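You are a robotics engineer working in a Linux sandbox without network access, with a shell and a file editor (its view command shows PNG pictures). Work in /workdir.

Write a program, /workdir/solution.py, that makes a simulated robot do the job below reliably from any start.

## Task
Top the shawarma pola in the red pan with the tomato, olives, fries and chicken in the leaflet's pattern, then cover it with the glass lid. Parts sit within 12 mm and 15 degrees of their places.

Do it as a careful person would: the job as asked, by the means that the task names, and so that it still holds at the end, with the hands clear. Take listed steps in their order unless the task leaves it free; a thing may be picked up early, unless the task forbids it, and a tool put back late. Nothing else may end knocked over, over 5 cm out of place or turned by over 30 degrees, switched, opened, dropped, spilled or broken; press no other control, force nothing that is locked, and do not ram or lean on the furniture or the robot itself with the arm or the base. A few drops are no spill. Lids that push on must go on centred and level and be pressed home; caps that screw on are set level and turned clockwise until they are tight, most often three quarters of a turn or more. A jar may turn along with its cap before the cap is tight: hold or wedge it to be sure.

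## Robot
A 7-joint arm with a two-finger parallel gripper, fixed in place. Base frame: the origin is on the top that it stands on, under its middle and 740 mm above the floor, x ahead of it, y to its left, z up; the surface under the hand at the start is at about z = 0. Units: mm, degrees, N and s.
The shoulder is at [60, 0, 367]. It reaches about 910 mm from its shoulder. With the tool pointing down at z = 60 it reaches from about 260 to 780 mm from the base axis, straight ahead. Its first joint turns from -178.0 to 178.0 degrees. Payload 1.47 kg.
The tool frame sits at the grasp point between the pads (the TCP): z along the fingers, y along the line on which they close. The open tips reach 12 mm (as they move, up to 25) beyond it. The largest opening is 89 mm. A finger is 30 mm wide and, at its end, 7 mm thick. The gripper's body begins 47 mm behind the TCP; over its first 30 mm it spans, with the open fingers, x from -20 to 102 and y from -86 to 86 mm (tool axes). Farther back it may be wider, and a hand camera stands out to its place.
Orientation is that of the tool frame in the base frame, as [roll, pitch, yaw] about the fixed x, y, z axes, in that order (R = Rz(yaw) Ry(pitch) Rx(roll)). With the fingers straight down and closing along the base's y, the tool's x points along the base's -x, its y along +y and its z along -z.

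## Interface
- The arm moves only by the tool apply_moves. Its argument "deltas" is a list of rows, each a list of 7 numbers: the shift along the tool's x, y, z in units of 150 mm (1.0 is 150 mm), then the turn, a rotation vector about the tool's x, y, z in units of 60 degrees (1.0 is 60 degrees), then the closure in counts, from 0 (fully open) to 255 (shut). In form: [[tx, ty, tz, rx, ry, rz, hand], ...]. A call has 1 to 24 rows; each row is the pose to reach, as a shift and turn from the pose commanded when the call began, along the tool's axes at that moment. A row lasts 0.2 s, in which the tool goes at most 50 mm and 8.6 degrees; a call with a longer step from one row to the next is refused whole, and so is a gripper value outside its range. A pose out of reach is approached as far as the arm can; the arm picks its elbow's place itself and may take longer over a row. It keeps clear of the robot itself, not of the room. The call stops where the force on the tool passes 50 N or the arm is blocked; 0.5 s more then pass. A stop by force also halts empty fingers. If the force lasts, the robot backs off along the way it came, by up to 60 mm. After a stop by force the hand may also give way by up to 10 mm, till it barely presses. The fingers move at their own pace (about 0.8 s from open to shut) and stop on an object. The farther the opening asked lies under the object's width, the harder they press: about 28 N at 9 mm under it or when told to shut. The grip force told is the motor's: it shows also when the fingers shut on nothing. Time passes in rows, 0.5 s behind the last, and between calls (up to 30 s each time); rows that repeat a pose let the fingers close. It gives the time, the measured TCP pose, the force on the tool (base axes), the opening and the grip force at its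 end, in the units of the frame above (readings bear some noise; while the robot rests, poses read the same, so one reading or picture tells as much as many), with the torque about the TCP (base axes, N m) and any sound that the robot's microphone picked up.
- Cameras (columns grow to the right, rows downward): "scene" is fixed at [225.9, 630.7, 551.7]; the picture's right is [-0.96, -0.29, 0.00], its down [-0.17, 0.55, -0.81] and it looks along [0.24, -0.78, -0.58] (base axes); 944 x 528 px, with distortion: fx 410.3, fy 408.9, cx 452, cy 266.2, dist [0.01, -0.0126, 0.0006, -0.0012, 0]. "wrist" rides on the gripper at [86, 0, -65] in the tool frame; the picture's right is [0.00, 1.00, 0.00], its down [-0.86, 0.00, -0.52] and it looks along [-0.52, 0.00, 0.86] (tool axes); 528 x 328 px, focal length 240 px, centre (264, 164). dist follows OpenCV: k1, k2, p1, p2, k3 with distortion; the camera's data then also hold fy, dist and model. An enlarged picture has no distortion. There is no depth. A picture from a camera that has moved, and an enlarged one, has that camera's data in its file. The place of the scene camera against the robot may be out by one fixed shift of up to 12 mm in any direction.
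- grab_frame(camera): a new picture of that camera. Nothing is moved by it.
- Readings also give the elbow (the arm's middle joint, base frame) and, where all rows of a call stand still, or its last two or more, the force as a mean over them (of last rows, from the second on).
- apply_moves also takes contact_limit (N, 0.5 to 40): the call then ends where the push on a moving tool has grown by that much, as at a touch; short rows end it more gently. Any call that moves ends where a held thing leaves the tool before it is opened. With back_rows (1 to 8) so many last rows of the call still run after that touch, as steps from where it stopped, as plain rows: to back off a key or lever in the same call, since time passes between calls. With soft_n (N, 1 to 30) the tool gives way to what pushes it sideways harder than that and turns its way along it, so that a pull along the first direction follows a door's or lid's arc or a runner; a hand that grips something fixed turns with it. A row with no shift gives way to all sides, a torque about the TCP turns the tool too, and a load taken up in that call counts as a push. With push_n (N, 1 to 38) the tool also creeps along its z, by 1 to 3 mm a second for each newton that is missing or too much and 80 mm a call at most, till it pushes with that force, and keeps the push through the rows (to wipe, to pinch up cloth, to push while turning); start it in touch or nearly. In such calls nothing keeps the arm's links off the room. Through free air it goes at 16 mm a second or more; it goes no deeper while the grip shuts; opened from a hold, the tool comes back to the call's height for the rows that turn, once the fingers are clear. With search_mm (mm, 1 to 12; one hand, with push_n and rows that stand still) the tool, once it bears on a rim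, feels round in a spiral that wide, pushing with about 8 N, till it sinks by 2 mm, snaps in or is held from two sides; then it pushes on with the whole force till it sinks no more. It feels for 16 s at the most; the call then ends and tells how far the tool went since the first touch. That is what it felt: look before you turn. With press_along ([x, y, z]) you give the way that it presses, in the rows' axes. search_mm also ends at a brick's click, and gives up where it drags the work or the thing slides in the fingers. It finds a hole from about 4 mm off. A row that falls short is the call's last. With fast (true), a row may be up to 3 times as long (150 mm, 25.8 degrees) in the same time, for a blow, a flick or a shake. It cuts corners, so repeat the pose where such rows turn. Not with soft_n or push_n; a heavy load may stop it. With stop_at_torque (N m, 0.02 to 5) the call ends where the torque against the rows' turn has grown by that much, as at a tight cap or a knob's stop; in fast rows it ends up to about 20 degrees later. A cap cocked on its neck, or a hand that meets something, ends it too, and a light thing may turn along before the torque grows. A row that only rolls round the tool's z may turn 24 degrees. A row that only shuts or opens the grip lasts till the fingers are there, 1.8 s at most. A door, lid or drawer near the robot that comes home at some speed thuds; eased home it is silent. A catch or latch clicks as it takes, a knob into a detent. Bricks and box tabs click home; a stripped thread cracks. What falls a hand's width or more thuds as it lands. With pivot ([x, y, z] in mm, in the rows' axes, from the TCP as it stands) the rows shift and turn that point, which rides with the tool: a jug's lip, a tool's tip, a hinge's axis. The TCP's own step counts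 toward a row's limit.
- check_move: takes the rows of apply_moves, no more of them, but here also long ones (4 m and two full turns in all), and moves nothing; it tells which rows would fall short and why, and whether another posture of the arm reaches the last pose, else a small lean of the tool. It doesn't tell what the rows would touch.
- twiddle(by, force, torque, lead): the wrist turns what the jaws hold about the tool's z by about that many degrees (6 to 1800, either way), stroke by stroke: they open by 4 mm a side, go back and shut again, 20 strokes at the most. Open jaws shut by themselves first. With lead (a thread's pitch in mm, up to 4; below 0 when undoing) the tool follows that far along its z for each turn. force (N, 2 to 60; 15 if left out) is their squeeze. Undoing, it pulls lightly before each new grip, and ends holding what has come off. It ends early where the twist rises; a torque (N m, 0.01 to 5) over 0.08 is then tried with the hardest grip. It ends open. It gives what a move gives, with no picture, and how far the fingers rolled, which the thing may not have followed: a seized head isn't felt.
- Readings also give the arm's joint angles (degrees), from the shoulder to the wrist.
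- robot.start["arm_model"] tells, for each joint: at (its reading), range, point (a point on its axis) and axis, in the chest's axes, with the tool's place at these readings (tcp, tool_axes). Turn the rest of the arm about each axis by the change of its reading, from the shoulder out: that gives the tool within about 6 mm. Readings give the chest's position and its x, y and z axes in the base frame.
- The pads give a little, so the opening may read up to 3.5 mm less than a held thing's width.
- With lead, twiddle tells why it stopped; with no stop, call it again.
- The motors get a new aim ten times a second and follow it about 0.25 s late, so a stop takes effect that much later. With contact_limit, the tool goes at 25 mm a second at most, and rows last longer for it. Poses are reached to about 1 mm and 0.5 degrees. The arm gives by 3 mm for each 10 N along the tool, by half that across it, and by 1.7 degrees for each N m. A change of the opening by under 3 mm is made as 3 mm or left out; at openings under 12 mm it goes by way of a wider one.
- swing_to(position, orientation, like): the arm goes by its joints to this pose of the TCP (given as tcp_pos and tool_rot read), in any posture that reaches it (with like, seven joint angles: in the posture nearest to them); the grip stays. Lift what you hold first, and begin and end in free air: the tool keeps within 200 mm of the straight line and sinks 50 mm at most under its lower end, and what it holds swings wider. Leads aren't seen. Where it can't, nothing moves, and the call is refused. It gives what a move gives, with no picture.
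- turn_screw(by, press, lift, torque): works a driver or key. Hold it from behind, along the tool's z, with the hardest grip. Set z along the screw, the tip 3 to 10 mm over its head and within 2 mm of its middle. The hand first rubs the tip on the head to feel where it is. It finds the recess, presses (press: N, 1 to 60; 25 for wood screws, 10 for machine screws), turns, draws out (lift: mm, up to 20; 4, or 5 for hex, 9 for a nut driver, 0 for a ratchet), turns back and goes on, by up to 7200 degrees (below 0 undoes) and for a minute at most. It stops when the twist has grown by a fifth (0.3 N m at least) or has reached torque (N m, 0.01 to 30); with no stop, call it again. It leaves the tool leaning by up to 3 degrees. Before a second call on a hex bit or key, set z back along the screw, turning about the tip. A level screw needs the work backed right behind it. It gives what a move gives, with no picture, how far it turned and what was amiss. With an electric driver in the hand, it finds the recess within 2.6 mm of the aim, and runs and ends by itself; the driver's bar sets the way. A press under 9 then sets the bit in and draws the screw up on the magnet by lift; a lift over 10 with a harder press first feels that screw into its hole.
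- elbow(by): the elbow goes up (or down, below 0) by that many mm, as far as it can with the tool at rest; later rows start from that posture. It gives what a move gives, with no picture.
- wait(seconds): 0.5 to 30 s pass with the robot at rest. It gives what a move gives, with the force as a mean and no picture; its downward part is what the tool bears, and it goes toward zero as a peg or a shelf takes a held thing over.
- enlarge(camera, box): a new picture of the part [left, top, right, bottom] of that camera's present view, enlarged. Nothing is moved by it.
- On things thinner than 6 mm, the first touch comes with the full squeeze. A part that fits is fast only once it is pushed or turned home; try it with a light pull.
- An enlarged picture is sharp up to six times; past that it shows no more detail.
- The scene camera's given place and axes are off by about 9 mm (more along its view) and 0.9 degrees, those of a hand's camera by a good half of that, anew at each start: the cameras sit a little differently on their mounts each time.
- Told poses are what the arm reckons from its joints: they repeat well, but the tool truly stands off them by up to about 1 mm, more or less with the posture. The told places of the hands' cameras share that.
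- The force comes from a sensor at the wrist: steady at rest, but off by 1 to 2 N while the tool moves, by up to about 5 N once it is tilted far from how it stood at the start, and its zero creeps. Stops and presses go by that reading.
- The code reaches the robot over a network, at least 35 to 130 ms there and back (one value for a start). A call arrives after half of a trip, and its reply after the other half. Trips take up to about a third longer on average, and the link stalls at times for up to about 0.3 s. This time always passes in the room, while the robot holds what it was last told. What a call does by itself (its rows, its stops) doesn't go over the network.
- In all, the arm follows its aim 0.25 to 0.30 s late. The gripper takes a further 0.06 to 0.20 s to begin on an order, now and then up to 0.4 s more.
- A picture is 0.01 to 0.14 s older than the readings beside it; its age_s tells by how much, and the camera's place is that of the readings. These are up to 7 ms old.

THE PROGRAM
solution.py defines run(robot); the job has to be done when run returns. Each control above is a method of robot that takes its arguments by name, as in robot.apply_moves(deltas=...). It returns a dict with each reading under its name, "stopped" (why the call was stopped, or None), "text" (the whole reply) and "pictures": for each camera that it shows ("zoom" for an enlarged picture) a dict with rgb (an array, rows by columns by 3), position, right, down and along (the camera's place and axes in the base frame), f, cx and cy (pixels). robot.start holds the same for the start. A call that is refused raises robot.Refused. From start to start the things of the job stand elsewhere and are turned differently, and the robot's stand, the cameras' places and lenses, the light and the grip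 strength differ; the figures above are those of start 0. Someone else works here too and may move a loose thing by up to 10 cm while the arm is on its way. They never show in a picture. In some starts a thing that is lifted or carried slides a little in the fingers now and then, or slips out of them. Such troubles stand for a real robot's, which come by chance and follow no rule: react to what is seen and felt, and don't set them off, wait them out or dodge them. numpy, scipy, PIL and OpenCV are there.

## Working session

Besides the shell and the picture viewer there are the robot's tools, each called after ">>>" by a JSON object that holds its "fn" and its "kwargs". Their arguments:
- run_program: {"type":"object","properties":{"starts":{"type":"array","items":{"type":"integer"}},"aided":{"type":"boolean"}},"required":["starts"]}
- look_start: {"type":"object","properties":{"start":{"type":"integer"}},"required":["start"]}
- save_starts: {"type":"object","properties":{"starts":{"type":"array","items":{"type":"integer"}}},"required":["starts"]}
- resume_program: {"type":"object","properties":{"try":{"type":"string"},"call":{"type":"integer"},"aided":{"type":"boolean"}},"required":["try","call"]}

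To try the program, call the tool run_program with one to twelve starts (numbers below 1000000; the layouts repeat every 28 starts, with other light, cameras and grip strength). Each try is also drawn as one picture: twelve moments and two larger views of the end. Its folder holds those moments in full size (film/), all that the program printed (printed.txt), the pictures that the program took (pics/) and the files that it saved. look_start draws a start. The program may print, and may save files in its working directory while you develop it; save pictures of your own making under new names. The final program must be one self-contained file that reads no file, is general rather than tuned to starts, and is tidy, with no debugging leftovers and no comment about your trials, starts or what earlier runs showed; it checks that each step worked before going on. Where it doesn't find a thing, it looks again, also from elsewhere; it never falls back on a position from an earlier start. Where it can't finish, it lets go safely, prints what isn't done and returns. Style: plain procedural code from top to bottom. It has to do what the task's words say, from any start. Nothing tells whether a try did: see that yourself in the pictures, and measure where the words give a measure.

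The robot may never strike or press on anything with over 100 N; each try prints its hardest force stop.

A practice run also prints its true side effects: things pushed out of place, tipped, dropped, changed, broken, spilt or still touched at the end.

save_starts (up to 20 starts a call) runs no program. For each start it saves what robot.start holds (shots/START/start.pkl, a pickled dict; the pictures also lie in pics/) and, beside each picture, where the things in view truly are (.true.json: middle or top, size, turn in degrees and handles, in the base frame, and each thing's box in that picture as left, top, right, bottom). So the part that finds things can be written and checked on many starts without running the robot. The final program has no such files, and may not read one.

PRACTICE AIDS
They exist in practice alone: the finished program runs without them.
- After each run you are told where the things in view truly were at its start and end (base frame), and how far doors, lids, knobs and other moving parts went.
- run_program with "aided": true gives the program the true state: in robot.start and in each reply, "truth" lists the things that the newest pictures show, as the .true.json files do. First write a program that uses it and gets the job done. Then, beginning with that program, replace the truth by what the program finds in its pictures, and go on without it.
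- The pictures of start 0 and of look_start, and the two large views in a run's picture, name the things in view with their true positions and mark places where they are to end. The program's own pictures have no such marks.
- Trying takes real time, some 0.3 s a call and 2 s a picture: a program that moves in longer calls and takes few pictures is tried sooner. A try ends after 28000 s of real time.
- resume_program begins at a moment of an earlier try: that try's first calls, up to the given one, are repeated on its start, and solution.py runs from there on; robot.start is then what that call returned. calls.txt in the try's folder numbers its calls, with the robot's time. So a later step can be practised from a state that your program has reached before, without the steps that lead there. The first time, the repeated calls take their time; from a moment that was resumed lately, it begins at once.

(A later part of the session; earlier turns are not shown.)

```bash
cd /workdir; cat src/g_job.py; cat dev.py build.py
```

```text
# ---------------------------------------------------------------- looking

def snap(loaded=False):
    picture = arm['robot'].grab_frame(camera='wrist')['pictures']['wrist']
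    view = as_view(picture, (arm['pose'], arm['width'], loaded))
    dev_view(view)  # dev
    return view


def look_from(where):
    """The view from a pose, or None if the hand does not get there."""
    return snap(arm['holding']) if where is not None and travel(where) else None


def close_up(view, place, reach):
    """An enlarged view of what lies about a place."""
    height, width = view['open'].shape
    half = np.array([width / height, 1]) * np.clip(reach * view['f'] / length(place - view['origin']), 28, height / 2)
    corner = np.clip(project(view, place) - half, 0, [width, height] - 2 * half)
    reply = arm['robot'].enlarge(camera='wrist', box=[int(value) for value in (*corner, *(corner + 2 * half))])
    zoom = as_view(reply['pictures']['zoom'], view['hand'])
    dev_view(zoom)  # dev
    return zoom


def circle_pan(near):
    """Three views of the pan from different sides."""
    views = []
    for yaw, lean, aside, height in ((80, 5, 70, 270), (0, 10, 50, 260), (-80, 5, 100, 330)):
        where = pose((0, 0, 0), yaw, unit(yaw) * lean)
        where[:3] = np.append(near + unit(yaw) * aside, height) - tool_axes(where) @ CAMERA
        views.append(look_from(where))
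    return [view for view in views if view is not None]


def renewed(views):
    return [as_view(view['picture'], view['hand']) for view in views]


def sweep(shift):
    """Views along the table from high up."""
    stops = [((360, -90, 290), 0), ((600, -60, 340), 25), ((740, -30, 280), 38)]
    views = [look_from(pose(np.add(position, shift), 0, (lean, 0))) for position, lean in stops]
    return [view for view in views if view is not None]


def survey():
    """Find the kitchenware and the toppings, and calibrate the hand camera on the pola's edge."""
    for shift in ((0, 0, 0), (0, 80, 30), (10, -60, 50)):
        go_home()
        wide = sweep(shift)
        for view in wide[:1]:
            balance_white(view['picture'])
        world['mat'] = find_mat(wide) if wide else None
        if world['mat'] is None:
            continue
        near = max((spot_pan(view, world['mat']['middle'], 350) for view in wide), key=lambda spot: spot[0])[1]
        close = circle_pan(near)
        fit = fit_camera(close + wide[1:2], near)
        if fit is None:
            continue
        world.update({'camera error': fit[:6], 'pan': fit[6:]})
        wide, close = renewed(wide), renewed(close)
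        world['mat'] = find_mat(wide + close)
        world.update(handles=find_handles(close + wide[1:2]), leaflet=find_leaflet(wide + close))
        if world['handles'] is not None and world['leaflet'] is not None:
            break
    else:
        raise Unfinished('the pan on its mat and the leaflet were not found')
    lids = [find_lid(view, np.append(world['mat']['middle'], MAT_Z), 450, 2) for view in wide]
    world['lid'] = next((lid for lid in lids[::-1] if lid is not None), None)
    for view in wide[::-1] + close:
        notice(view)
    look_over(np.array([240, world['mat']['middle'][1]]), 250)
    note('survey', {key: value for key, value in world.items() if key != 'pieces'})  # dev
    dev_map()  # dev


def pan_moved(view):
    if length(view['origin'][:2] - world['pan']) > 200:
        return False
    pixels = pola_edge(view, world['pan'])
    note('pan check', len(pixels), np.median(np.abs(off_circle(view, pixels, world['pan']))) if len(pixels) else None)  # dev
    return len(pixels) > 10 and np.median(np.abs(off_circle(view, pixels, world['pan']))) > 2.5


def refind_pan():
    """Measure the pan anew and forget what was known about the pieces in it."""
    world['pieces'] = [piece for piece in world['pieces'] if not in_pan(piece['middle'])]
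    for _ in range(3):
        views = circle_pan(world['pan'])
        middles = [middle for middle in (find_pan(view, world['pan']) for view in views) if middle is not None]
        if middles:
            moved = length(np.median(middles, 0) - world['pan'])
            world['pan'] = np.median(middles, 0)
            handles = find_handles(views)
            note('REFIND PAN', world['pan'], handles)  # dev
            if handles is not None and moved < 30:
                world['handles'] += wrap(handles - world['handles'], 180)
                for view in views:
                    notice(view)
                return
    raise Unfinished('the pan was moved and not found again')


def notice(view):
    """Bring the list of pieces up to date with a view."""
    mask = bare(view)
    middle = at_height(view, view['origin'] + view['axes'] @ [0, -0.2, 1], PLAN_Z)
    reach = min(330, 1.1 * view['origin'][2])
    plan = flatten(view, middle, reach, 1.25, mask)

    def in_sight(piece):
        points = piece['middle'] + 1.25 * (body(piece) - piece['middle'])
        within = np.abs(piece['middle'][:2] - middle[:2]).max() < reach - 40
        return within and sample(view, view['open'] & mask, points[None]).min() > 0.99

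    seen = [piece for kind in SIZES for piece in pieces_in(plan, kind)]
    for piece in world['pieces']:
        ray = view['origin'] - piece['middle']
        if in_sight(piece) and length(ray) < 280 and ray[2] > 0.85 * length(ray) and nearest(seen, piece, 12) is None:
            if not piece.pop('laid', False):
                forget(piece)
    for piece in seen:
        known = nearest(world['pieces'], piece, 14 if in_sight(piece) else 30)
        if known is None:
            world['pieces'].append(piece)
        elif in_sight(piece) and not (known.get('laid') and nearest([known], piece, 6)):
            forget(known)
            world['pieces'].append(piece)


def nearest(pieces, piece, limit):
    """The nearest of the pieces of the same kind, if it is within the limit."""
    gaps = [length(other['middle'][:2] - piece['middle'][:2]) if other['kind'] == piece['kind'] else np.inf
            for other in pieces]
    return pieces[np.argmin(gaps)] if min(gaps, default=np.inf) < limit else None


def forget(piece):
    world['pieces'] = [other for other in world['pieces'] if other is not piece]


def look_over(place, distance):
    """Look down on a place and note what is there; None if that fails or the pan has moved."""
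    if contorted():
        go_home()
    view = look_from(viewpoint(np.append(place[:2], ground(place) + 6), distance))
    if view is None:
        return None
    if pan_moved(view):
        return refind_pan()
    notice(view)
    return view


def sighting(view, piece):
    """A fine plan of a piece and the evidence in it for that piece alone."""
    zoom = close_up(view, piece['middle'], 50)
    middle = at_height(zoom, piece['middle'], PLAN_Z)
    plan = flatten(zoom, middle, 60, 0.5, bare(zoom))
    mask = ndimage.binary_opening(coloured(plan, piece['kind']), disc(3, 0.5))
    outline = at_height(zoom, body(piece), PLAN_Z)[:, :2]
    around = fill(mask.shape, (outline - plan['points'][0, 0, :2]) / 0.5)
    return plan, votes(plan, mask & (ndimage.distance_transform_edt(~around) < 20))


def examine(piece):
    """Look closely at a piece and return it as it lies, or None if it is not there."""
    view = look_over(piece['middle'], 165)
    piece = nearest(world['pieces'], piece, 20) or piece
    forget(piece)
    if view is None:
        return None
    kind, sightings = piece['kind'], [sighting(view, piece)]
    fit = best_posture(kind, at_rest(kind, 3), sightings, piece['middle'])
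    note('examine', kind, fit['middle'], round(bearing(fit['axes'][:, 0]), 1), 'tilt', tilt(kind, fit['axes']), 'share', round(fit['share'], 2))  # dev
    levels = ground(body(fit) + 0.3 * (body(fit) - fit['middle']))
    if fit['share'] > 0.2 and (fit['share'] < 0.5 or levels.min() < levels.max()):
        second = look_from(viewpoint(fit['middle'], 165, view))
        if second is not None:
            sightings.append(sighting(second, fit))
            fit = best_posture(kind, leaning(fit), sightings, fit['middle'])
            for size in (10, 5):
                fit = best_posture(kind, rotation('xyz', *[(0, -size, size)] * 3) @ fit['axes'], sightings, fit['middle'])
            note(' two views', fit['middle'], round(bearing(fit['axes'][:, 0]), 1), 'tilt', tilt(kind, fit['axes']), fit['axes'][:, 2], 'share', round(fit['share'], 2))  # dev
    dev_truth(fit)  # dev
    if fit['share'] < 0.35:
        return None
    world['pieces'].append(fit)
    return fit


# ---------------------------------------------------------------- laying the toppings

def slots(kind):
    """The places [x, y, yaw] that the leaflet gives to a kind of topping."""
    count, radius, first, turn = PATTERN[kind]
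    angles = world['handles'] + first + np.arange(count) * 360 / count
    return np.column_stack([world['pan'] + radius * unit(angles), angles + turn])


def misfit(piece, slot):
    """How far a piece is from lying in a slot, as a share of what is allowed."""
    turn = 0 if is_round(piece['kind']) else wrap(bearing(piece['axes'][:, 0]) - slot[2], 180)
    return max(length(piece['middle'][:2] - slot[:2]) / SHIFT_ALLOWED,
               np.hypot(turn, 0.4 * tilt(piece['kind'], piece['axes'])) / TURN_ALLOWED)


def empty_slots(kind):
    laid = [piece['middle'][:2] for piece in world['pieces'] if piece['kind'] == kind and piece.get('laid')]
    return [index for index, slot in enumerate(slots(kind))
            if all(length(middle - slot[:2]) > SHIFT_ALLOWED for middle in laid)]


def troubles(piece):
    """How often a look or a grasp has come to nothing near a piece."""
    return sum(length(missed[:2] - piece['middle'][:2]) < 25 for missed in world['missed'])


def loose_piece(kind):
    """The next piece to see to: the nearest to the pan's middle of those that have given least trouble."""
    def order(piece):
        return length(piece['middle'][:2] - world['pan']) + 200 * troubles(piece) + 300 * max(0.5 - piece['share'], 0)

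    loose = [piece for piece in world['pieces'] if piece['kind'] == kind and not piece.get('laid')]
    return min((piece for piece in loose if troubles(piece) < 6), key=order, default=None)


def search(kind):
    """Look over the table, part by part, until a loose piece of this kind shows."""
    note('SEARCH', kind)  # dev
    x, y = world['pan']
    places = [(x, y), (340, y + 120), (220, y + 90), (220, y - 90), (340, y - 130), (250, y - 290), (x, y - 170),
              (x + 190, y - 130), (x + 190, y + 130), (x, y + 170)]
    set_opening(WIDE_OPEN)
    for distance in (240, 180):
        for place in places:
            look_over(np.array(place), distance)
            if loose_piece(kind) is not None:
                return loose_piece(kind)
    return None


def distrust(place, reach):
    """Have the pieces near a place checked again."""
    for piece in world['pieces']:
        if length(piece['middle'][:2] - place[:2]) < reach:
            piece.pop('laid', None)


def pick(piece, grasp, opening):
    """Take hold of a piece and lift it."""
    set_opening(opening)
    if travel(hover(grasp)) and lower(grasp) < 2.5:
        grip(GRIPS[piece['kind']])
        note('gripped', arm['width'], DEV['grip'])  # dev
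        if arm['holding'] and abs(arm['width'] - SIZES[piece['kind']][1]) < 6:
            forget(piece)
            lift()
            return True
        grip(opening)
    world['missed'].append(grasp)
    distrust(grasp, 40)
    note('MISSED')  # dev
    lift()
    return False


def put(piece, grasp, slot, slack):
    """Lay the held piece in a slot, letting go at most this far above it; false if that is not done."""
    options = (drop for _, drop in drops(piece, grasp, slot))
    drop = next((drop for drop in options if reachable(route(arm['pose'], hover(drop)) + [drop])), None)
    if drop is None or not travel(hover(drop)) or not arm['holding']:
        return False
    if in_pan(slot) and pan_moved(snap(loaded=True)):
        refind_pan()
        return False
    short = lower(drop)
    note('lowered', round(short, 1), arm['width'], DEV['grip'])  # dev
    if not arm['holding'] or short > slack:
        note('BLOCKED')  # dev
        distrust(slot, 40)
        lift()
        return False
    grip(SIZES[piece['kind']][1] + 7)
    lift()
    middle = np.append(slot[:2], ground(slot) + SIZES[piece['kind']][2] / 2)
    world['pieces'].append({**piece, 'middle': middle, 'axes': rotation('z', slot[2])[0]})
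    return True


def transfer(piece, index):
    """Bring a piece to a slot of the pattern or, failing that, to an open place on the mat."""
    kind = piece['kind']
    plan = plan_pick(piece, slots(kind)[index]) or plan_pick(piece, spare_slot())
    if plan is None:
        note('NO PLAN')  # dev
        world['missed'].append(pose(piece['middle']))
        return
    if not pick(piece, *plan):
        return
    if arm['holding'] and put(piece, plan[0], slots(kind)[index], 5):
        return
    for _ in range(2):
        if arm['holding'] and put(piece, plan[0], spare_slot(), 25):
            look_over(slots(kind)[index], 200)
            return
    if arm['holding']:
        raise Unfinished(f'no place was found to put down the {kind}')
    note('LOST', arm['pose'])  # dev
    place = arm['pose'][:3]
    distrust(place, 90)
    set_opening(WIDE_OPEN)
    look_over(place, 240)


def lay(kind):
    """Fill the pattern's slots for one kind, checking each piece where it comes to lie."""
    tries = np.zeros(PATTERN[kind][0])
    for _ in range(4 * len(tries) + 8):
        piece = empty_slots(kind) and (loose_piece(kind) or search(kind))
        if not piece:
            return
        place, piece = piece['middle'], examine(piece)
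        if piece is None:
            world['missed'].append(pose(place))
            continue
        empty = empty_slots(kind)
        distances = length(slots(kind)[empty, :2] - piece['middle'][:2])
        index = empty[distances.argmin() if in_pan(piece['middle']) else distances.argmax()]
        note('misfit', kind, index, round(misfit(piece, slots(kind)[index]), 2))  # dev
        if misfit(piece, slots(kind)[index]) < min(0.3 + 0.15 * max(tries[index], 1), 0.9):
            piece['laid'] = True
        else:
            tries[index] += 1
            transfer(piece, index)


def top_pola():
    """Lay all the toppings, kind by kind, and look the pattern over until it is whole."""
    for _ in range(3):
        for kind in SIZES:
            lay(kind)
        set_opening(WIDE_OPEN)
        look_over(world['pan'], 230)
        dev_final()  # dev
        missing = [f'{len(empty_slots(kind))} x {kind}' for kind in SIZES if empty_slots(kind)]
        if not missing:
            return
    raise Unfinished(f'the pattern lacks {", ".join(missing)}, so the lid was left off')


# ---------------------------------------------------------------- the lid

def locate_lid():
    """Look at the lid from two angles and return the middle of its foot, or None."""
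    x, y = world['pan']
    guesses = [] if world['lid'] is None else [world['lid']]
    guesses += [np.array([x + ahead, y + aside, MAT_Z]) for ahead in (320, 220) for aside in (0, 90, -90)]
    for guess in guesses + [np.array([x, y, SEAT_Z])]:
        if contorted():
            go_home()
        first = look_from(viewpoint(guess + [0, 0, LID_HEIGHT], 220))
        foot = None if first is None else find_lid(first, guess, 150, 1)
        second = None if foot is None else look_from(viewpoint(foot + [0, 0, LID_HEIGHT], 190, first))
        again = None if second is None else find_lid(second, foot, 60, 0.7)
        note('lid', foot, again)  # dev
        if again is None:
            continue
        levels = np.arange(0, RIM_Z + 10)[:, None] + LID_HEIGHT
        steep, slanted = (at_height(view, spot + [0, 0, LID_HEIGHT], levels)
                          for view, spot in ((first, foot), (second, again)))
        gaps = length(steep - slanted)
        best = min(range(len(levels)), key=lambda level: gaps[level] - 4 * (level in (MAT_Z, SEAT_Z)))
        note('lid levels', gaps.argmin(), gaps.min(), best, gaps[best], steep[best], slanted[best])  # dev
        if gaps[best] < 8:
            return (2 * steep[best] + slanted[best]) / 3 - [0, 0, LID_HEIGHT]
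    return None


def knob_pose(foot, yaw, lean):
    """The pose that holds the knob of a lid with its foot here."""
    where = pose(foot + [0, 0, LID_HEIGHT - KNOB_HEIGHT / 2], yaw, unit(yaw) * lean)
    return backed(where, tip_length(KNOB_WIDTH) - 9)


def carry_lid():
    """Take the lid by its knob and set it on the pan, keeping track of where it is."""
    foot, seat = world['lid'], np.append(world['pan'], SEAT_Z)
    yaw = bearing(foot[:2] - SHOULDER)
    for lean in (40, 48, 55):
        grasp, drop = knob_pose(foot, yaw, lean), knob_pose(seat, yaw, lean)
        level = drop[2] + 25
        if reachable(route(arm['pose'], hover(grasp)) + [grasp, raised(grasp, level), raised(drop, level), drop]):
            break
    else:
        raise Unfinished('the lid is out of reach')
    set_opening(KNOB_WIDTH + 24)
    if not travel(hover(grasp)) or lower(grasp) > 4:
        note('LID BLOCKED')  # dev
        return
    grip(KNOB_WIDTH - 12)
    note('lid gripped', grasp, arm['width'], DEV['grip'])  # dev
    if not arm['holding']:
        return
    arrived = follow(path([raised(arm['pose'], level), raised(drop, level)], 15))
    world['lid'] = np.append(foot[:2] + arm['pose'][:2] - grasp[:2], SEAT_Z if arrived else foot[2])
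    if not arm['holding']:
        note('LID LOST')  # dev
        return
    view = snap()
    share, knob = spot_knob(view, world['lid'] + [0, 0, level - drop[2] + LID_HEIGHT], 15)
    note('held knob', share, knob, world['lid'])  # dev
    if arrived and share > 0.3:
        drop[:2] = arm['pose'][:2] + seat[:2] - knob[:2]
    elif not arrived:
        drop = grasp
    follow(path([raised(drop, level)], 15))
    follow(path([drop - [0, 0, 15, 0, 0, 0]], 2), contact_limit=6)
    note('seated', arm['pose'], arm['pose'] - drop, arm['width'])  # dev


def cover():
    """Put the lid on the pan, and again if it does not sit in the middle."""
    for attempt in range(6):
        set_opening(WIDE_OPEN)
        foot = locate_lid()
        note('lid at', foot, None if foot is None else foot[:2] - world['pan'])  # dev
        if foot is None:
            raise Unfinished('the lid was not found')
        world['lid'] = foot
        if length(foot[:2] - world['pan']) < 4 + attempt / 2 and foot[2] > RIM_Z - 15:
            return
        carry_lid()
        grip(KNOB_WIDTH + 24)
        follow(path([backed(arm['pose'], 50)], 20))
    raise Unfinished('the lid may not sit squarely on the pan')


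# ---------------------------------------------------------------- the job

def let_go():
    """Set down whatever is held where the hand is, and rise clear of it."""
    if arm['holding']:
        below = arm['pose'].copy()
        below[2] = ground(below) + tip_length(arm['width'])
        follow(path([below], 5), contact_limit=3)
        grip(arm['width'] + 12)
    lift()


def run(robot):
    joints = robot.start['joint angles']
    arm.update(robot=robot, closure=0)
    take_reading(robot.start, joints[0] + joints[2] - joints[6] - joints[4] * np.cos(np.radians(joints[5])))
    world.update({'camera error': np.zeros(6), 'white': np.zeros(3, np.float32), 'leaflet': None, 'lid': None,
                  'pieces': [], 'missed': []})
    try:
        survey()
        top_pola()
        cover()
        print('The pola is topped and covered.')
    except (Unfinished, robot.Refused) as reason:
        print(f'Not done: {reason}.')
        let_go()
    go_home()




# ---------------------------------------------------------------- dev hooks
import pickle, time, traceback
np.set_printoptions(precision=1, suppress=True, linewidth=200)
DEV = {'t': 0, 'views': [], 'truth': [], 'log': None, 'final': [], 'budget': 750, 'real': 4200, 't0': time.time()}
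def note(*a):
    if DEV['log'] is None: DEV['log'] = open('log.txt', 'w')
    print(f"{DEV['t']:6.1f} c{DEV.get('n',0)}", *[round(float(x), 2) if isinstance(x, (float, np.floating)) else x for x in a], file=DEV['log'], flush=True)
def dev_move(reply, target, options):
    DEV['t'] = reply['t']; DEV['grip'] = reply['finger_force']; off = arm['pose'] - target
    if reply['stopped'] or np.abs(off).max() > 2.5:
        note('  move', (reply['stopped'] or '')[:60], 'to', target, 'off', off, 'F', reply['force'], 'J', reply['joint angles'])
    DEV.setdefault('moves', []).append((reply['t'], target, off, reply['joint angles'], reply['force'], reply['grip_width'], reply['elbow']))
def dev_view(view):
    pic = view['picture']
    ok, png = cv2.imencode('.png', pic['rgb'])
    DEV['views'].append(dict(t=DEV['t'], pic={**pic, 'rgb': png}, hand=view['hand'], truth=DEV['truth'], world=pickle.loads(pickle.dumps(world))))
    note('  view', len(DEV['views']) - 1, view['hand'][0], 'zoom' if pic['f'] > 300 else '')
def dev_near(middle, kind):
    T = [t for t in DEV['truth'] if kind[:3] in t['name']]
    return min(T, key=lambda t: length(np.array(t['centre'][:2]) - middle[:2]), default=None)
def dev_truth(fit):
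    t = dev_near(fit['middle'], fit['kind'])
    if t: note('   truth err', fit['middle'] - t['centre'], 'yaw', t['yaw'], 'err', round(wrap(bearing(fit['axes'][:, 0]) - t['yaw'], 180), 1), 'tilt', t['tilt'])
def dev_map():
    note('map', ' '.join(f"{p['kind'][:3]}{p['middle'].round().astype(int).tolist()}{p['share']:.2f}{'L' if p.get('laid') else ''}" for p in world['pieces']))
def dev_final():
    dev_map()
    print('laid', {k: PATTERN[k][0] - len(empty_slots(k)) for k in SIZES}, 't', DEV['t'])
class Budget(Exception): pass
class Spy:
    def __init__(s, robot): s.r = robot; s.start = robot.start; s.Refused = robot.Refused
    def __getattr__(s, name):
        def call(**kw):
            if DEV['t'] > DEV['budget'] or time.time() - DEV['t0'] > DEV['real']: raise Budget()
            reply = getattr(s.r, name)(**kw); DEV['n'] = DEV.get('n', 0) + 1
            if name in ('grab_frame', 'enlarge'): DEV['truth'] = reply.get('truth') or []
            if name == 'check_move' and 'would fall short' in reply: note('  short', reply['would fall short'][:110])
            return reply
        return call
job = run
def run(robot):
    t = time.time()
    try: job(Spy(robot))
    except Budget: print('OUT OF BUDGET'); dev_map()
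    except Exception: note(traceback.format_exc()); print(traceback.format_exc()[-600:])
    pickle.dump({k: v for k, v in DEV.items() if k != 'log'}, open('dev.pkl', 'wb')); note('real', time.time() - t, 'cpu', time.process_time())
import glob,sys
s=''.join(open(f).read() for f in sorted(glob.glob('/workdir/src/[a-z]_*.py')))
if 'dev' in sys.argv: s+=open('/workdir/dev.py').read()
else: s=''.join(l for l in s.splitlines(True) if not l.rstrip().endswith('# dev'))
for f in sys.argv[1:]:
    if f.endswith('.py'): s+=open(f).read()
open('/workdir/solution.py','w').write(s); compile(s,'solution.py','exec'); print(s.count('\n'),'lines')
```

```bash
cd /workdir; ls tmp runs; for f in dv.py c4.py v1.py v2.py ch4.py an.py sh.sh; do echo "--- $f"; cat tmp/$f; done
```

```text
runs:
003_start0
004_start0
005_start0
006_start0
007_start0
008_start0
009_start0
010_start2
010_start20
010_start24
010_start6
011_start0
011_start13
011_start18
011_start19
011_start2
011_start21
011_start23
011_start27
011_start4
011_start9
012_start0
013_start0
014_start0
015_start0
015_start18
016_start0
017_start1
017_start19
017_start4
018_start10
018_start12
018_start14
018_start16
018_start9
019_start1
019_start13
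019_start2
019_start24
019_start26
019_start3
019_start5
019_start6

tmp:
T-101.pkl
T-110.pkl
T-111.pkl
T0-11.pkl
T001.pkl
T010.pkl
a.png
an.py
c1.py
c2.py
c3.py
c4.py
cal.py
cal2.py
calv.pkl
ch1.py
ch2.py
ch3.py
ch4.py
chM.pkl
chV.pkl
chv.py
chz.pkl
col.pkl
col.py
dv.py
eb.py
fix.pkl
jj.py
k1.py
kin.py
ld.py
leaf.png
leaf.py
lf.py
m0.png
m12.png
m18.png
m24.png
m6.png
o1.py
ol.py
ol2.py
olz.pkl
p1.py
p2.py
pv.py
sh.sh
sh1.py
shV.pkl
side.py
src_v1
t1.py
t2.py
t3.py
t4.py
t5.py
t6.py
tex.py
tex2.py
tex3.py
tom.py
tom2.py
v1.py
v2.py
x1.py
--- dv.py
import sys; sys.path.insert(0,'/workdir'); sys.path.insert(0,'/workdir/tmp')
from data import *
import pickle,glob,time
def note(*a): pass
exec(''.join(open(f).read() for f in sorted(glob.glob('/workdir/src/[a-z]_*.py'))))
np.set_printoptions(precision=1,suppress=True,linewidth=200)
def devrun(name): return pickle.load(open(f'/workdir/runs/{name}/dev.pkl','rb'))
def getview(D,i,keep=False):
    v=D['views'][i]
    if not keep: world.clear(); world.update(pickle.loads(pickle.dumps(v['world'])))
    return as_view({**v['pic'],'rgb':cv2.imdecode(v['pic']['rgb'],1)},(tuple(v['hand'])+(False,))[:3])
COL=dict(mat=(0,120,0),pola=(0,200,255),paper=(200,200,200),fry=(255,255,0),chicken=(255,120,0),olive=(80,80,255),tomato=(255,0,0))
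def paint(plan,kinds=COL):
    a=(plan['rgb']*.35).astype(np.uint8); a[~plan['seen']]=0
    for k in kinds: a[coloured(plan,k)]=COL[k]
    return a
if __name__=='__main__':
    ims=[]
    for a in sys.argv[3:]:
        n,ii=a.split(':'); D=devrun(n)
        ims+=[(f'{n[4:]} {i}',getview(D,int(i))['picture']['rgb']) for i in ii.split(',')]
    sheet(ims,int(sys.argv[1]),float(sys.argv[2]))
--- c4.py
from c2 import *
for s,b in ((2,0),(2,6),(2,12),(1,0),(13,0),(3,0)):
    D=devrun(f'019_start{s}'); getview(D,b+5); wide=[getview(D,b+i,True) for i in range(3)]; close=[getview(D,b+i,True) for i in range(3,6)]
    print(s,b,'err before',world['camera error'])
    near=max((spot_pan(v,world['mat']['middle'],350) for v in wide),key=lambda x:x[0])[1]; views=close+wide[1:2]
    print('  near',near,[spot_pan(v,near,40) for v in views][1])
    for it in range(3):
        f=fit_camera(views,near)
        if f is None: print('  None',[len(pola_edge(v,spot_pan(v,near,40)[1])) for v in views]); break
        world.update({'camera error':f[:6],'pan':f[6:]}); near=f[6:]; views=renewed(views); print('  ',f,ev(out[s]['Z'],f[:6])[:2],[len(pola_edge(v,spot_pan(v,near,40)[1])) for v in views])
    wide,close=renewed(wide),renewed(close); world['mat']=find_mat(wide+close); print('  ',find_handles(close+wide[1:2]),find_leaflet(wide+close))
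--- v1.py
from dv import *
ims=[]
for n,i,c in (('019_start5',7,(733,132)),('019_start5',8,(733,132)),('019_start5',17,(733,132)),('019_start5',19,(733,132)),('019_start6',1,(722,138)),('019_start6',2,(722,138)),('019_start2',19,(713,-116)),('019_start2',14,(713,-116))):
    D=devrun(n); getview(D,max(i,19)); v=getview(D,i,True); p=flatten(v,at_height(v,np.array([*c,12.]),20),60,.5,bare(v))
    ims.append((f'{n[4:]} {i}',p['rgb'].astype(np.uint8))); ims.append(('',paint(p,['tomato','olive'])))
    print(n,i,'hue',p['hue'][110:130,110:130].mean().round(),'sat',p['saturation'][110:130,110:130].mean().round(2),p['rgb'][110:130,110:130].mean((0,1)),[(k,q['middle'],round(q['share'],2)) for k in ('tomato','olive') for q in pieces_in(flatten(v,at_height(v,np.array([*c,12.]),20),120,1.25,bare(v)),k)])
sheet(ims,6,1)
--- v2.py
from dv import *
ims=[]
D=devrun('019_start24')
for i in (127,128):
    v=getview(D,i); p=flatten(v,np.array([560,-45]),100,.7,z=119); ims+=[(str(i),p['rgb'].astype(np.uint8)),('',paint(p,[])+coloured(p,'knob')[...,None]*np.uint8(120))]
D=devrun('019_start1'); v=getview(D,123); p=flatten(v,at_height(v,np.array([510,-120,38.]),20),45,.32,bare(v)); ims+=[('123',p['rgb'].astype(np.uint8)),('',paint(p,['chicken']))]
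sheet(ims,6,1)
--- ch4.py
from ch2 import *
import dv
M=pickle.load(open('tmp/chM.pkl','rb')).mean(0)
ang=np.arange(0,360,10); r=np.arange(0,20,.05)
c=np.array([90,69.]); ys,xs=np.nonzero(M>.5); c=np.array([(xs.min()+xs.max())/2,(ys.min()+ys.max())/2]); print(c,(xs.max()-xs.min())/4,(ys.max()-ys.min())/4)
R=np.array([r[(ndimage.map_coordinates(M,[c[1]-4*r*np.sin(np.radians(a)),c[0]+4*r*np.cos(np.radians(a))],order=1)>.5).sum()] for a in ang])
P=R[:,None]*unit(ang); poly=cv2.approxPolyDP(cv2.convexHull(P.astype(np.float32)),.22,True)[:,0]; print(poly.round(1).tolist())
SG=[]
for x in S:
    v=cview(x); t=x['t']; p={'kind':'chicken','middle':np.array(t['centre']),'axes':rotation('z',t['yaw'])[0]}
    plan=flatten(v,at_height(v,p['middle'],20),35,.5,bare(v)); plan0=flatten(v,at_height(v,p['middle'],20),60,.5,bare(v)); m=ndimage.binary_opening(coloured(plan0,'chicken'),disc(3,.5))[50:-50,50:-50]
    ar=fill(m.shape,(at_height(v,body(p),20)[:,:2]-plan['points'][0,0,:2])/.5); SG.append((plan,votes(plan,m&(ndimage.distance_transform_edt(~ar)<20)),p['middle'],t,x['s'],x['i']))
def test(pts,step=3):
    rows=[]
    for plan,ev,c,t,s,i in SG:
        if 8<t['tilt']<170: continue
        sc=np.array([[match(plan,ev,(pts*[1,f,f])@A.T,c)[0] for A in rotation('z',t['yaw']+np.arange(0,360,step))] for f in (1,-1)])
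        sc=ndimage.gaussian_filter1d(sc,1,axis=1,mode='wrap'); n=sc.shape[1]; d=wrap(np.arange(n)*step); near=np.abs(d)<90
        rows.append((s,i,t['tilt'],wrap(d[sc[0].argmax()],180),sc[0,near].max()-sc[0,~near].max(),sc[0].max()-sc[1].max()))
    rows=np.array(rows,float); u=rows[rows[:,2]==0]
    print('yaw err mean/std/max',u[:,3].mean().round(1),u[:,3].std().round(1),np.abs(u[:,3]).max(),'head margin pct',np.percentile(u[:,4],[0,3,10,50]),'flip margin',np.percentile(u[:,5],[0,3,10,50]),'flipped',rows[rows[:,2]>0][:,3:].tolist()); return rows
if __name__=='__main__':
    test(shape('chicken'))
    for k in (1,1.03):
        pts=np.vstack([np.column_stack([k*poly*np.sqrt(1-z*z),np.full(len(poly),8*z)]) for z in (-.97,-.75,-.4,0,.4,.75,.97)]); rows=test(pts)
    print(rows[np.argsort(rows[:,4])[:6]])
--- an.py
import sys,re,glob
for d in sys.argv[1:]:
  for r in sorted(glob.glob(f'/workdir/runs/{d}*')):
    L=open(r+'/log.txt').read().splitlines(); print('==',r.split('/')[-1],L[-1][:70],'| picks',sum(' gripped' in l for l in L),'homes',sum(' home ' in l for l in L),'2views',sum('two views' in l for l in L))
    for l in L:
        bad=re.search(r'MISSED|BLOCKED|LOST|NO PLAN|SEARCH|REFIND|Traceback|left the tool|PUSH|FLIP',l)
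        m=re.search(r'misfit (\w+) (\d) ([\d.]+)',l)
        if m and .45<float(m[3])<3: bad=1
        m=re.search(r'  move (.*) off \[([^\]]*)\]',l)
        if m and ('as much a' not in m[1] and max(abs(float(x)) for x in m[2].split())>5): bad=1
        if bad: print(re.sub(r'\s+',' ',l)[:190])
--- sh.sh
#!/bin/bash
awk -v a=$2 -v b=$3 '$1>=a && $1<=b' /workdir/runs/$1/log.txt | grep -v "pan check\|zoom$" | sed 's/  */ /g; s/the force on the tool changed by as much a/TOUCH/' | cut -c1-${4:-190}
```

```bash
cd /workdir; cat tmp/ch2.py tmp/c2.py; time python3 tmp/ch4.py 2>&1 | tail -14
```

```text
from dv import *
S=pickle.load(open('tmp/chz.pkl','rb'))
def cview(x):
    world.clear(); world.update(x['world']); return as_view({**x['pic'],'rgb':cv2.imdecode(x['pic']['rgb'],1)},x['hand'])
if __name__=='__main__':
    ims=[]; M=[]
    for x in S:
        v=cview(x); t=x['t']; c=np.array(t['centre']); p=flatten(v,c,45,.25,bare(v),z=c[2]); m=ndimage.binary_opening(coloured(p,'chicken'),disc(3,.25))
        L=ndimage.label(m)[0]; m=L==L[180,180]; cy,cx=ndimage.center_of_mass(m)
        A=cv2.getRotationMatrix2D((cx,cy),t['yaw'],1); A[:,2]+=[90-cx,70-cy]
        rgb=cv2.warpAffine(p['rgb'],A,(180,140))[::-1].astype(np.uint8).copy(); mm=cv2.warpAffine(m.astype(np.float32),A,(180,140))[::-1]
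        cv2.drawContours(rgb,cv2.findContours((mm>.5).astype(np.uint8),0,1)[0],-1,(0,255,255),1)
        ray=v['origin']-c; off=np.degrees(np.arccos(ray[2]/length(ray))); ims.append((f"{x['s']}.{x['i']} t{t['tilt']} v{off:.0f}",rgb))
        if t['tilt']<8: M.append(mm)
    M=np.array(M); pickle.dump(M,open('tmp/chM.pkl','wb'))
    ims=[a for a in ims if ' t0 ' not in a[0]][:10]+ims[::3][:39]+[('mean',np.dstack([M.mean(0)*255]*3).astype(np.uint8))]
    sheet(ims,10,1)
from dv import *
np.set_printoptions(precision=2)
out=pickle.load(open('tmp/calv.pkl','rb'))
def fit(E,pan,R=False,ps=5,pr=.5):
    def m(g): return np.concatenate([off_circle(mounted(p,g[:6]),px,g[6:8])-(g[8] if R else 0) for _,p,px,_ in E]+[g[:3]/ps,g[3:6]/pr,g[8:]/3])
    f=least_squares(m,np.r_[np.zeros(6),pan,0],loss='soft_l1',f_scale=.3); return f.x,np.percentile(np.abs(f.fun),80)
def ev(Z,e):
    d=np.array([(sight(mounted(p,e),px,c[2])[0]-c)@tool_axes(w)[:,:2] for p,px,c,w in Z]); return np.r_[d.mean(0),d.std(0)]
if __name__=='__main__':
  for s,o in out.items():
    print(s,'survey',o['err'],'->',ev(o['Z'],o['err']))
    for R in (0,1):
        g,r=fit(o['E'],o['pan'],R); print('   all',g,round(r,2),'->',ev(o['Z'],g[:6]))
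[91. 72.] 33.0 23.0
[[16.700000762939453, 2.9000000953674316], [14.399999618530273, 8.300000190734863], [12.100000381469727, 10.100000381469727], [9.199999809265137, 10.899999618530273], [-4.300000190734863, 11.699999809265137], [-6.599999904632568, 11.5], [-9.199999809265137, 11.0], [-14.899999618530273, 8.600000381469727], [-16.5, 6.0], [-15.699999809265137, -2.799999952316284], [-14.300000190734863, -5.199999809265137], [-10.199999809265137, -8.5], [-6.199999809265137, -10.800000190734863], [-2.0, -11.600000381469727], [8.300000190734863, -9.800000190734863], [10.5, -8.800000190734863], [12.199999809265137, -7.0], [16.0, 0.0]]
yaw err mean/std/max -0.3 2.4 9.0 head margin pct [0. 0. 0. 0.] flip margin [0. 0. 0. 0.] flipped [[-12.0, 0.0, 0.0], [3.0, 0.0, 0.0], [0.0, 0.0, 0.0]]
yaw err mean/std/max -0.2 1.7 6.0 head margin pct [26.1 49.3 54.8 76.1] flip margin [ 1.4  5.4  7.6 13.3] flipped [[-12.0, -39.987945556640625, 8.03216552734375], [-3.0, -60.746337890625, 5.10028076171875], [-3.0, -66.3310546875, 10.6954345703125]]
yaw err mean/std/max -0.1 1.8 3.0 head margin pct [16.4 32.7 41.6 64.4] flip margin [1.3 2.9 4.5 9.2] flipped [[-9.0, -39.38006591796875, 4.961151123046875], [0.0, -75.54217529296875, 9.3316650390625], [-3.0, -79.63104248046875, 13.9693603515625]]
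[[  6.  108.  180.   -3.  -79.6  14. ]
 [  6.  105.  180.    0.  -75.5   9.3]
 [  6.  102.  180.   -9.  -39.4   5. ]
 [  3.  113.    0.   -3.   16.4   1.3]
 [  3.  106.    0.   -3.   30.5   3.9]
 [ 24.  102.    0.   -3.   30.9   5.2]]
real	1m28.037s
user	1m27.911s
sys	0m0.292s
```

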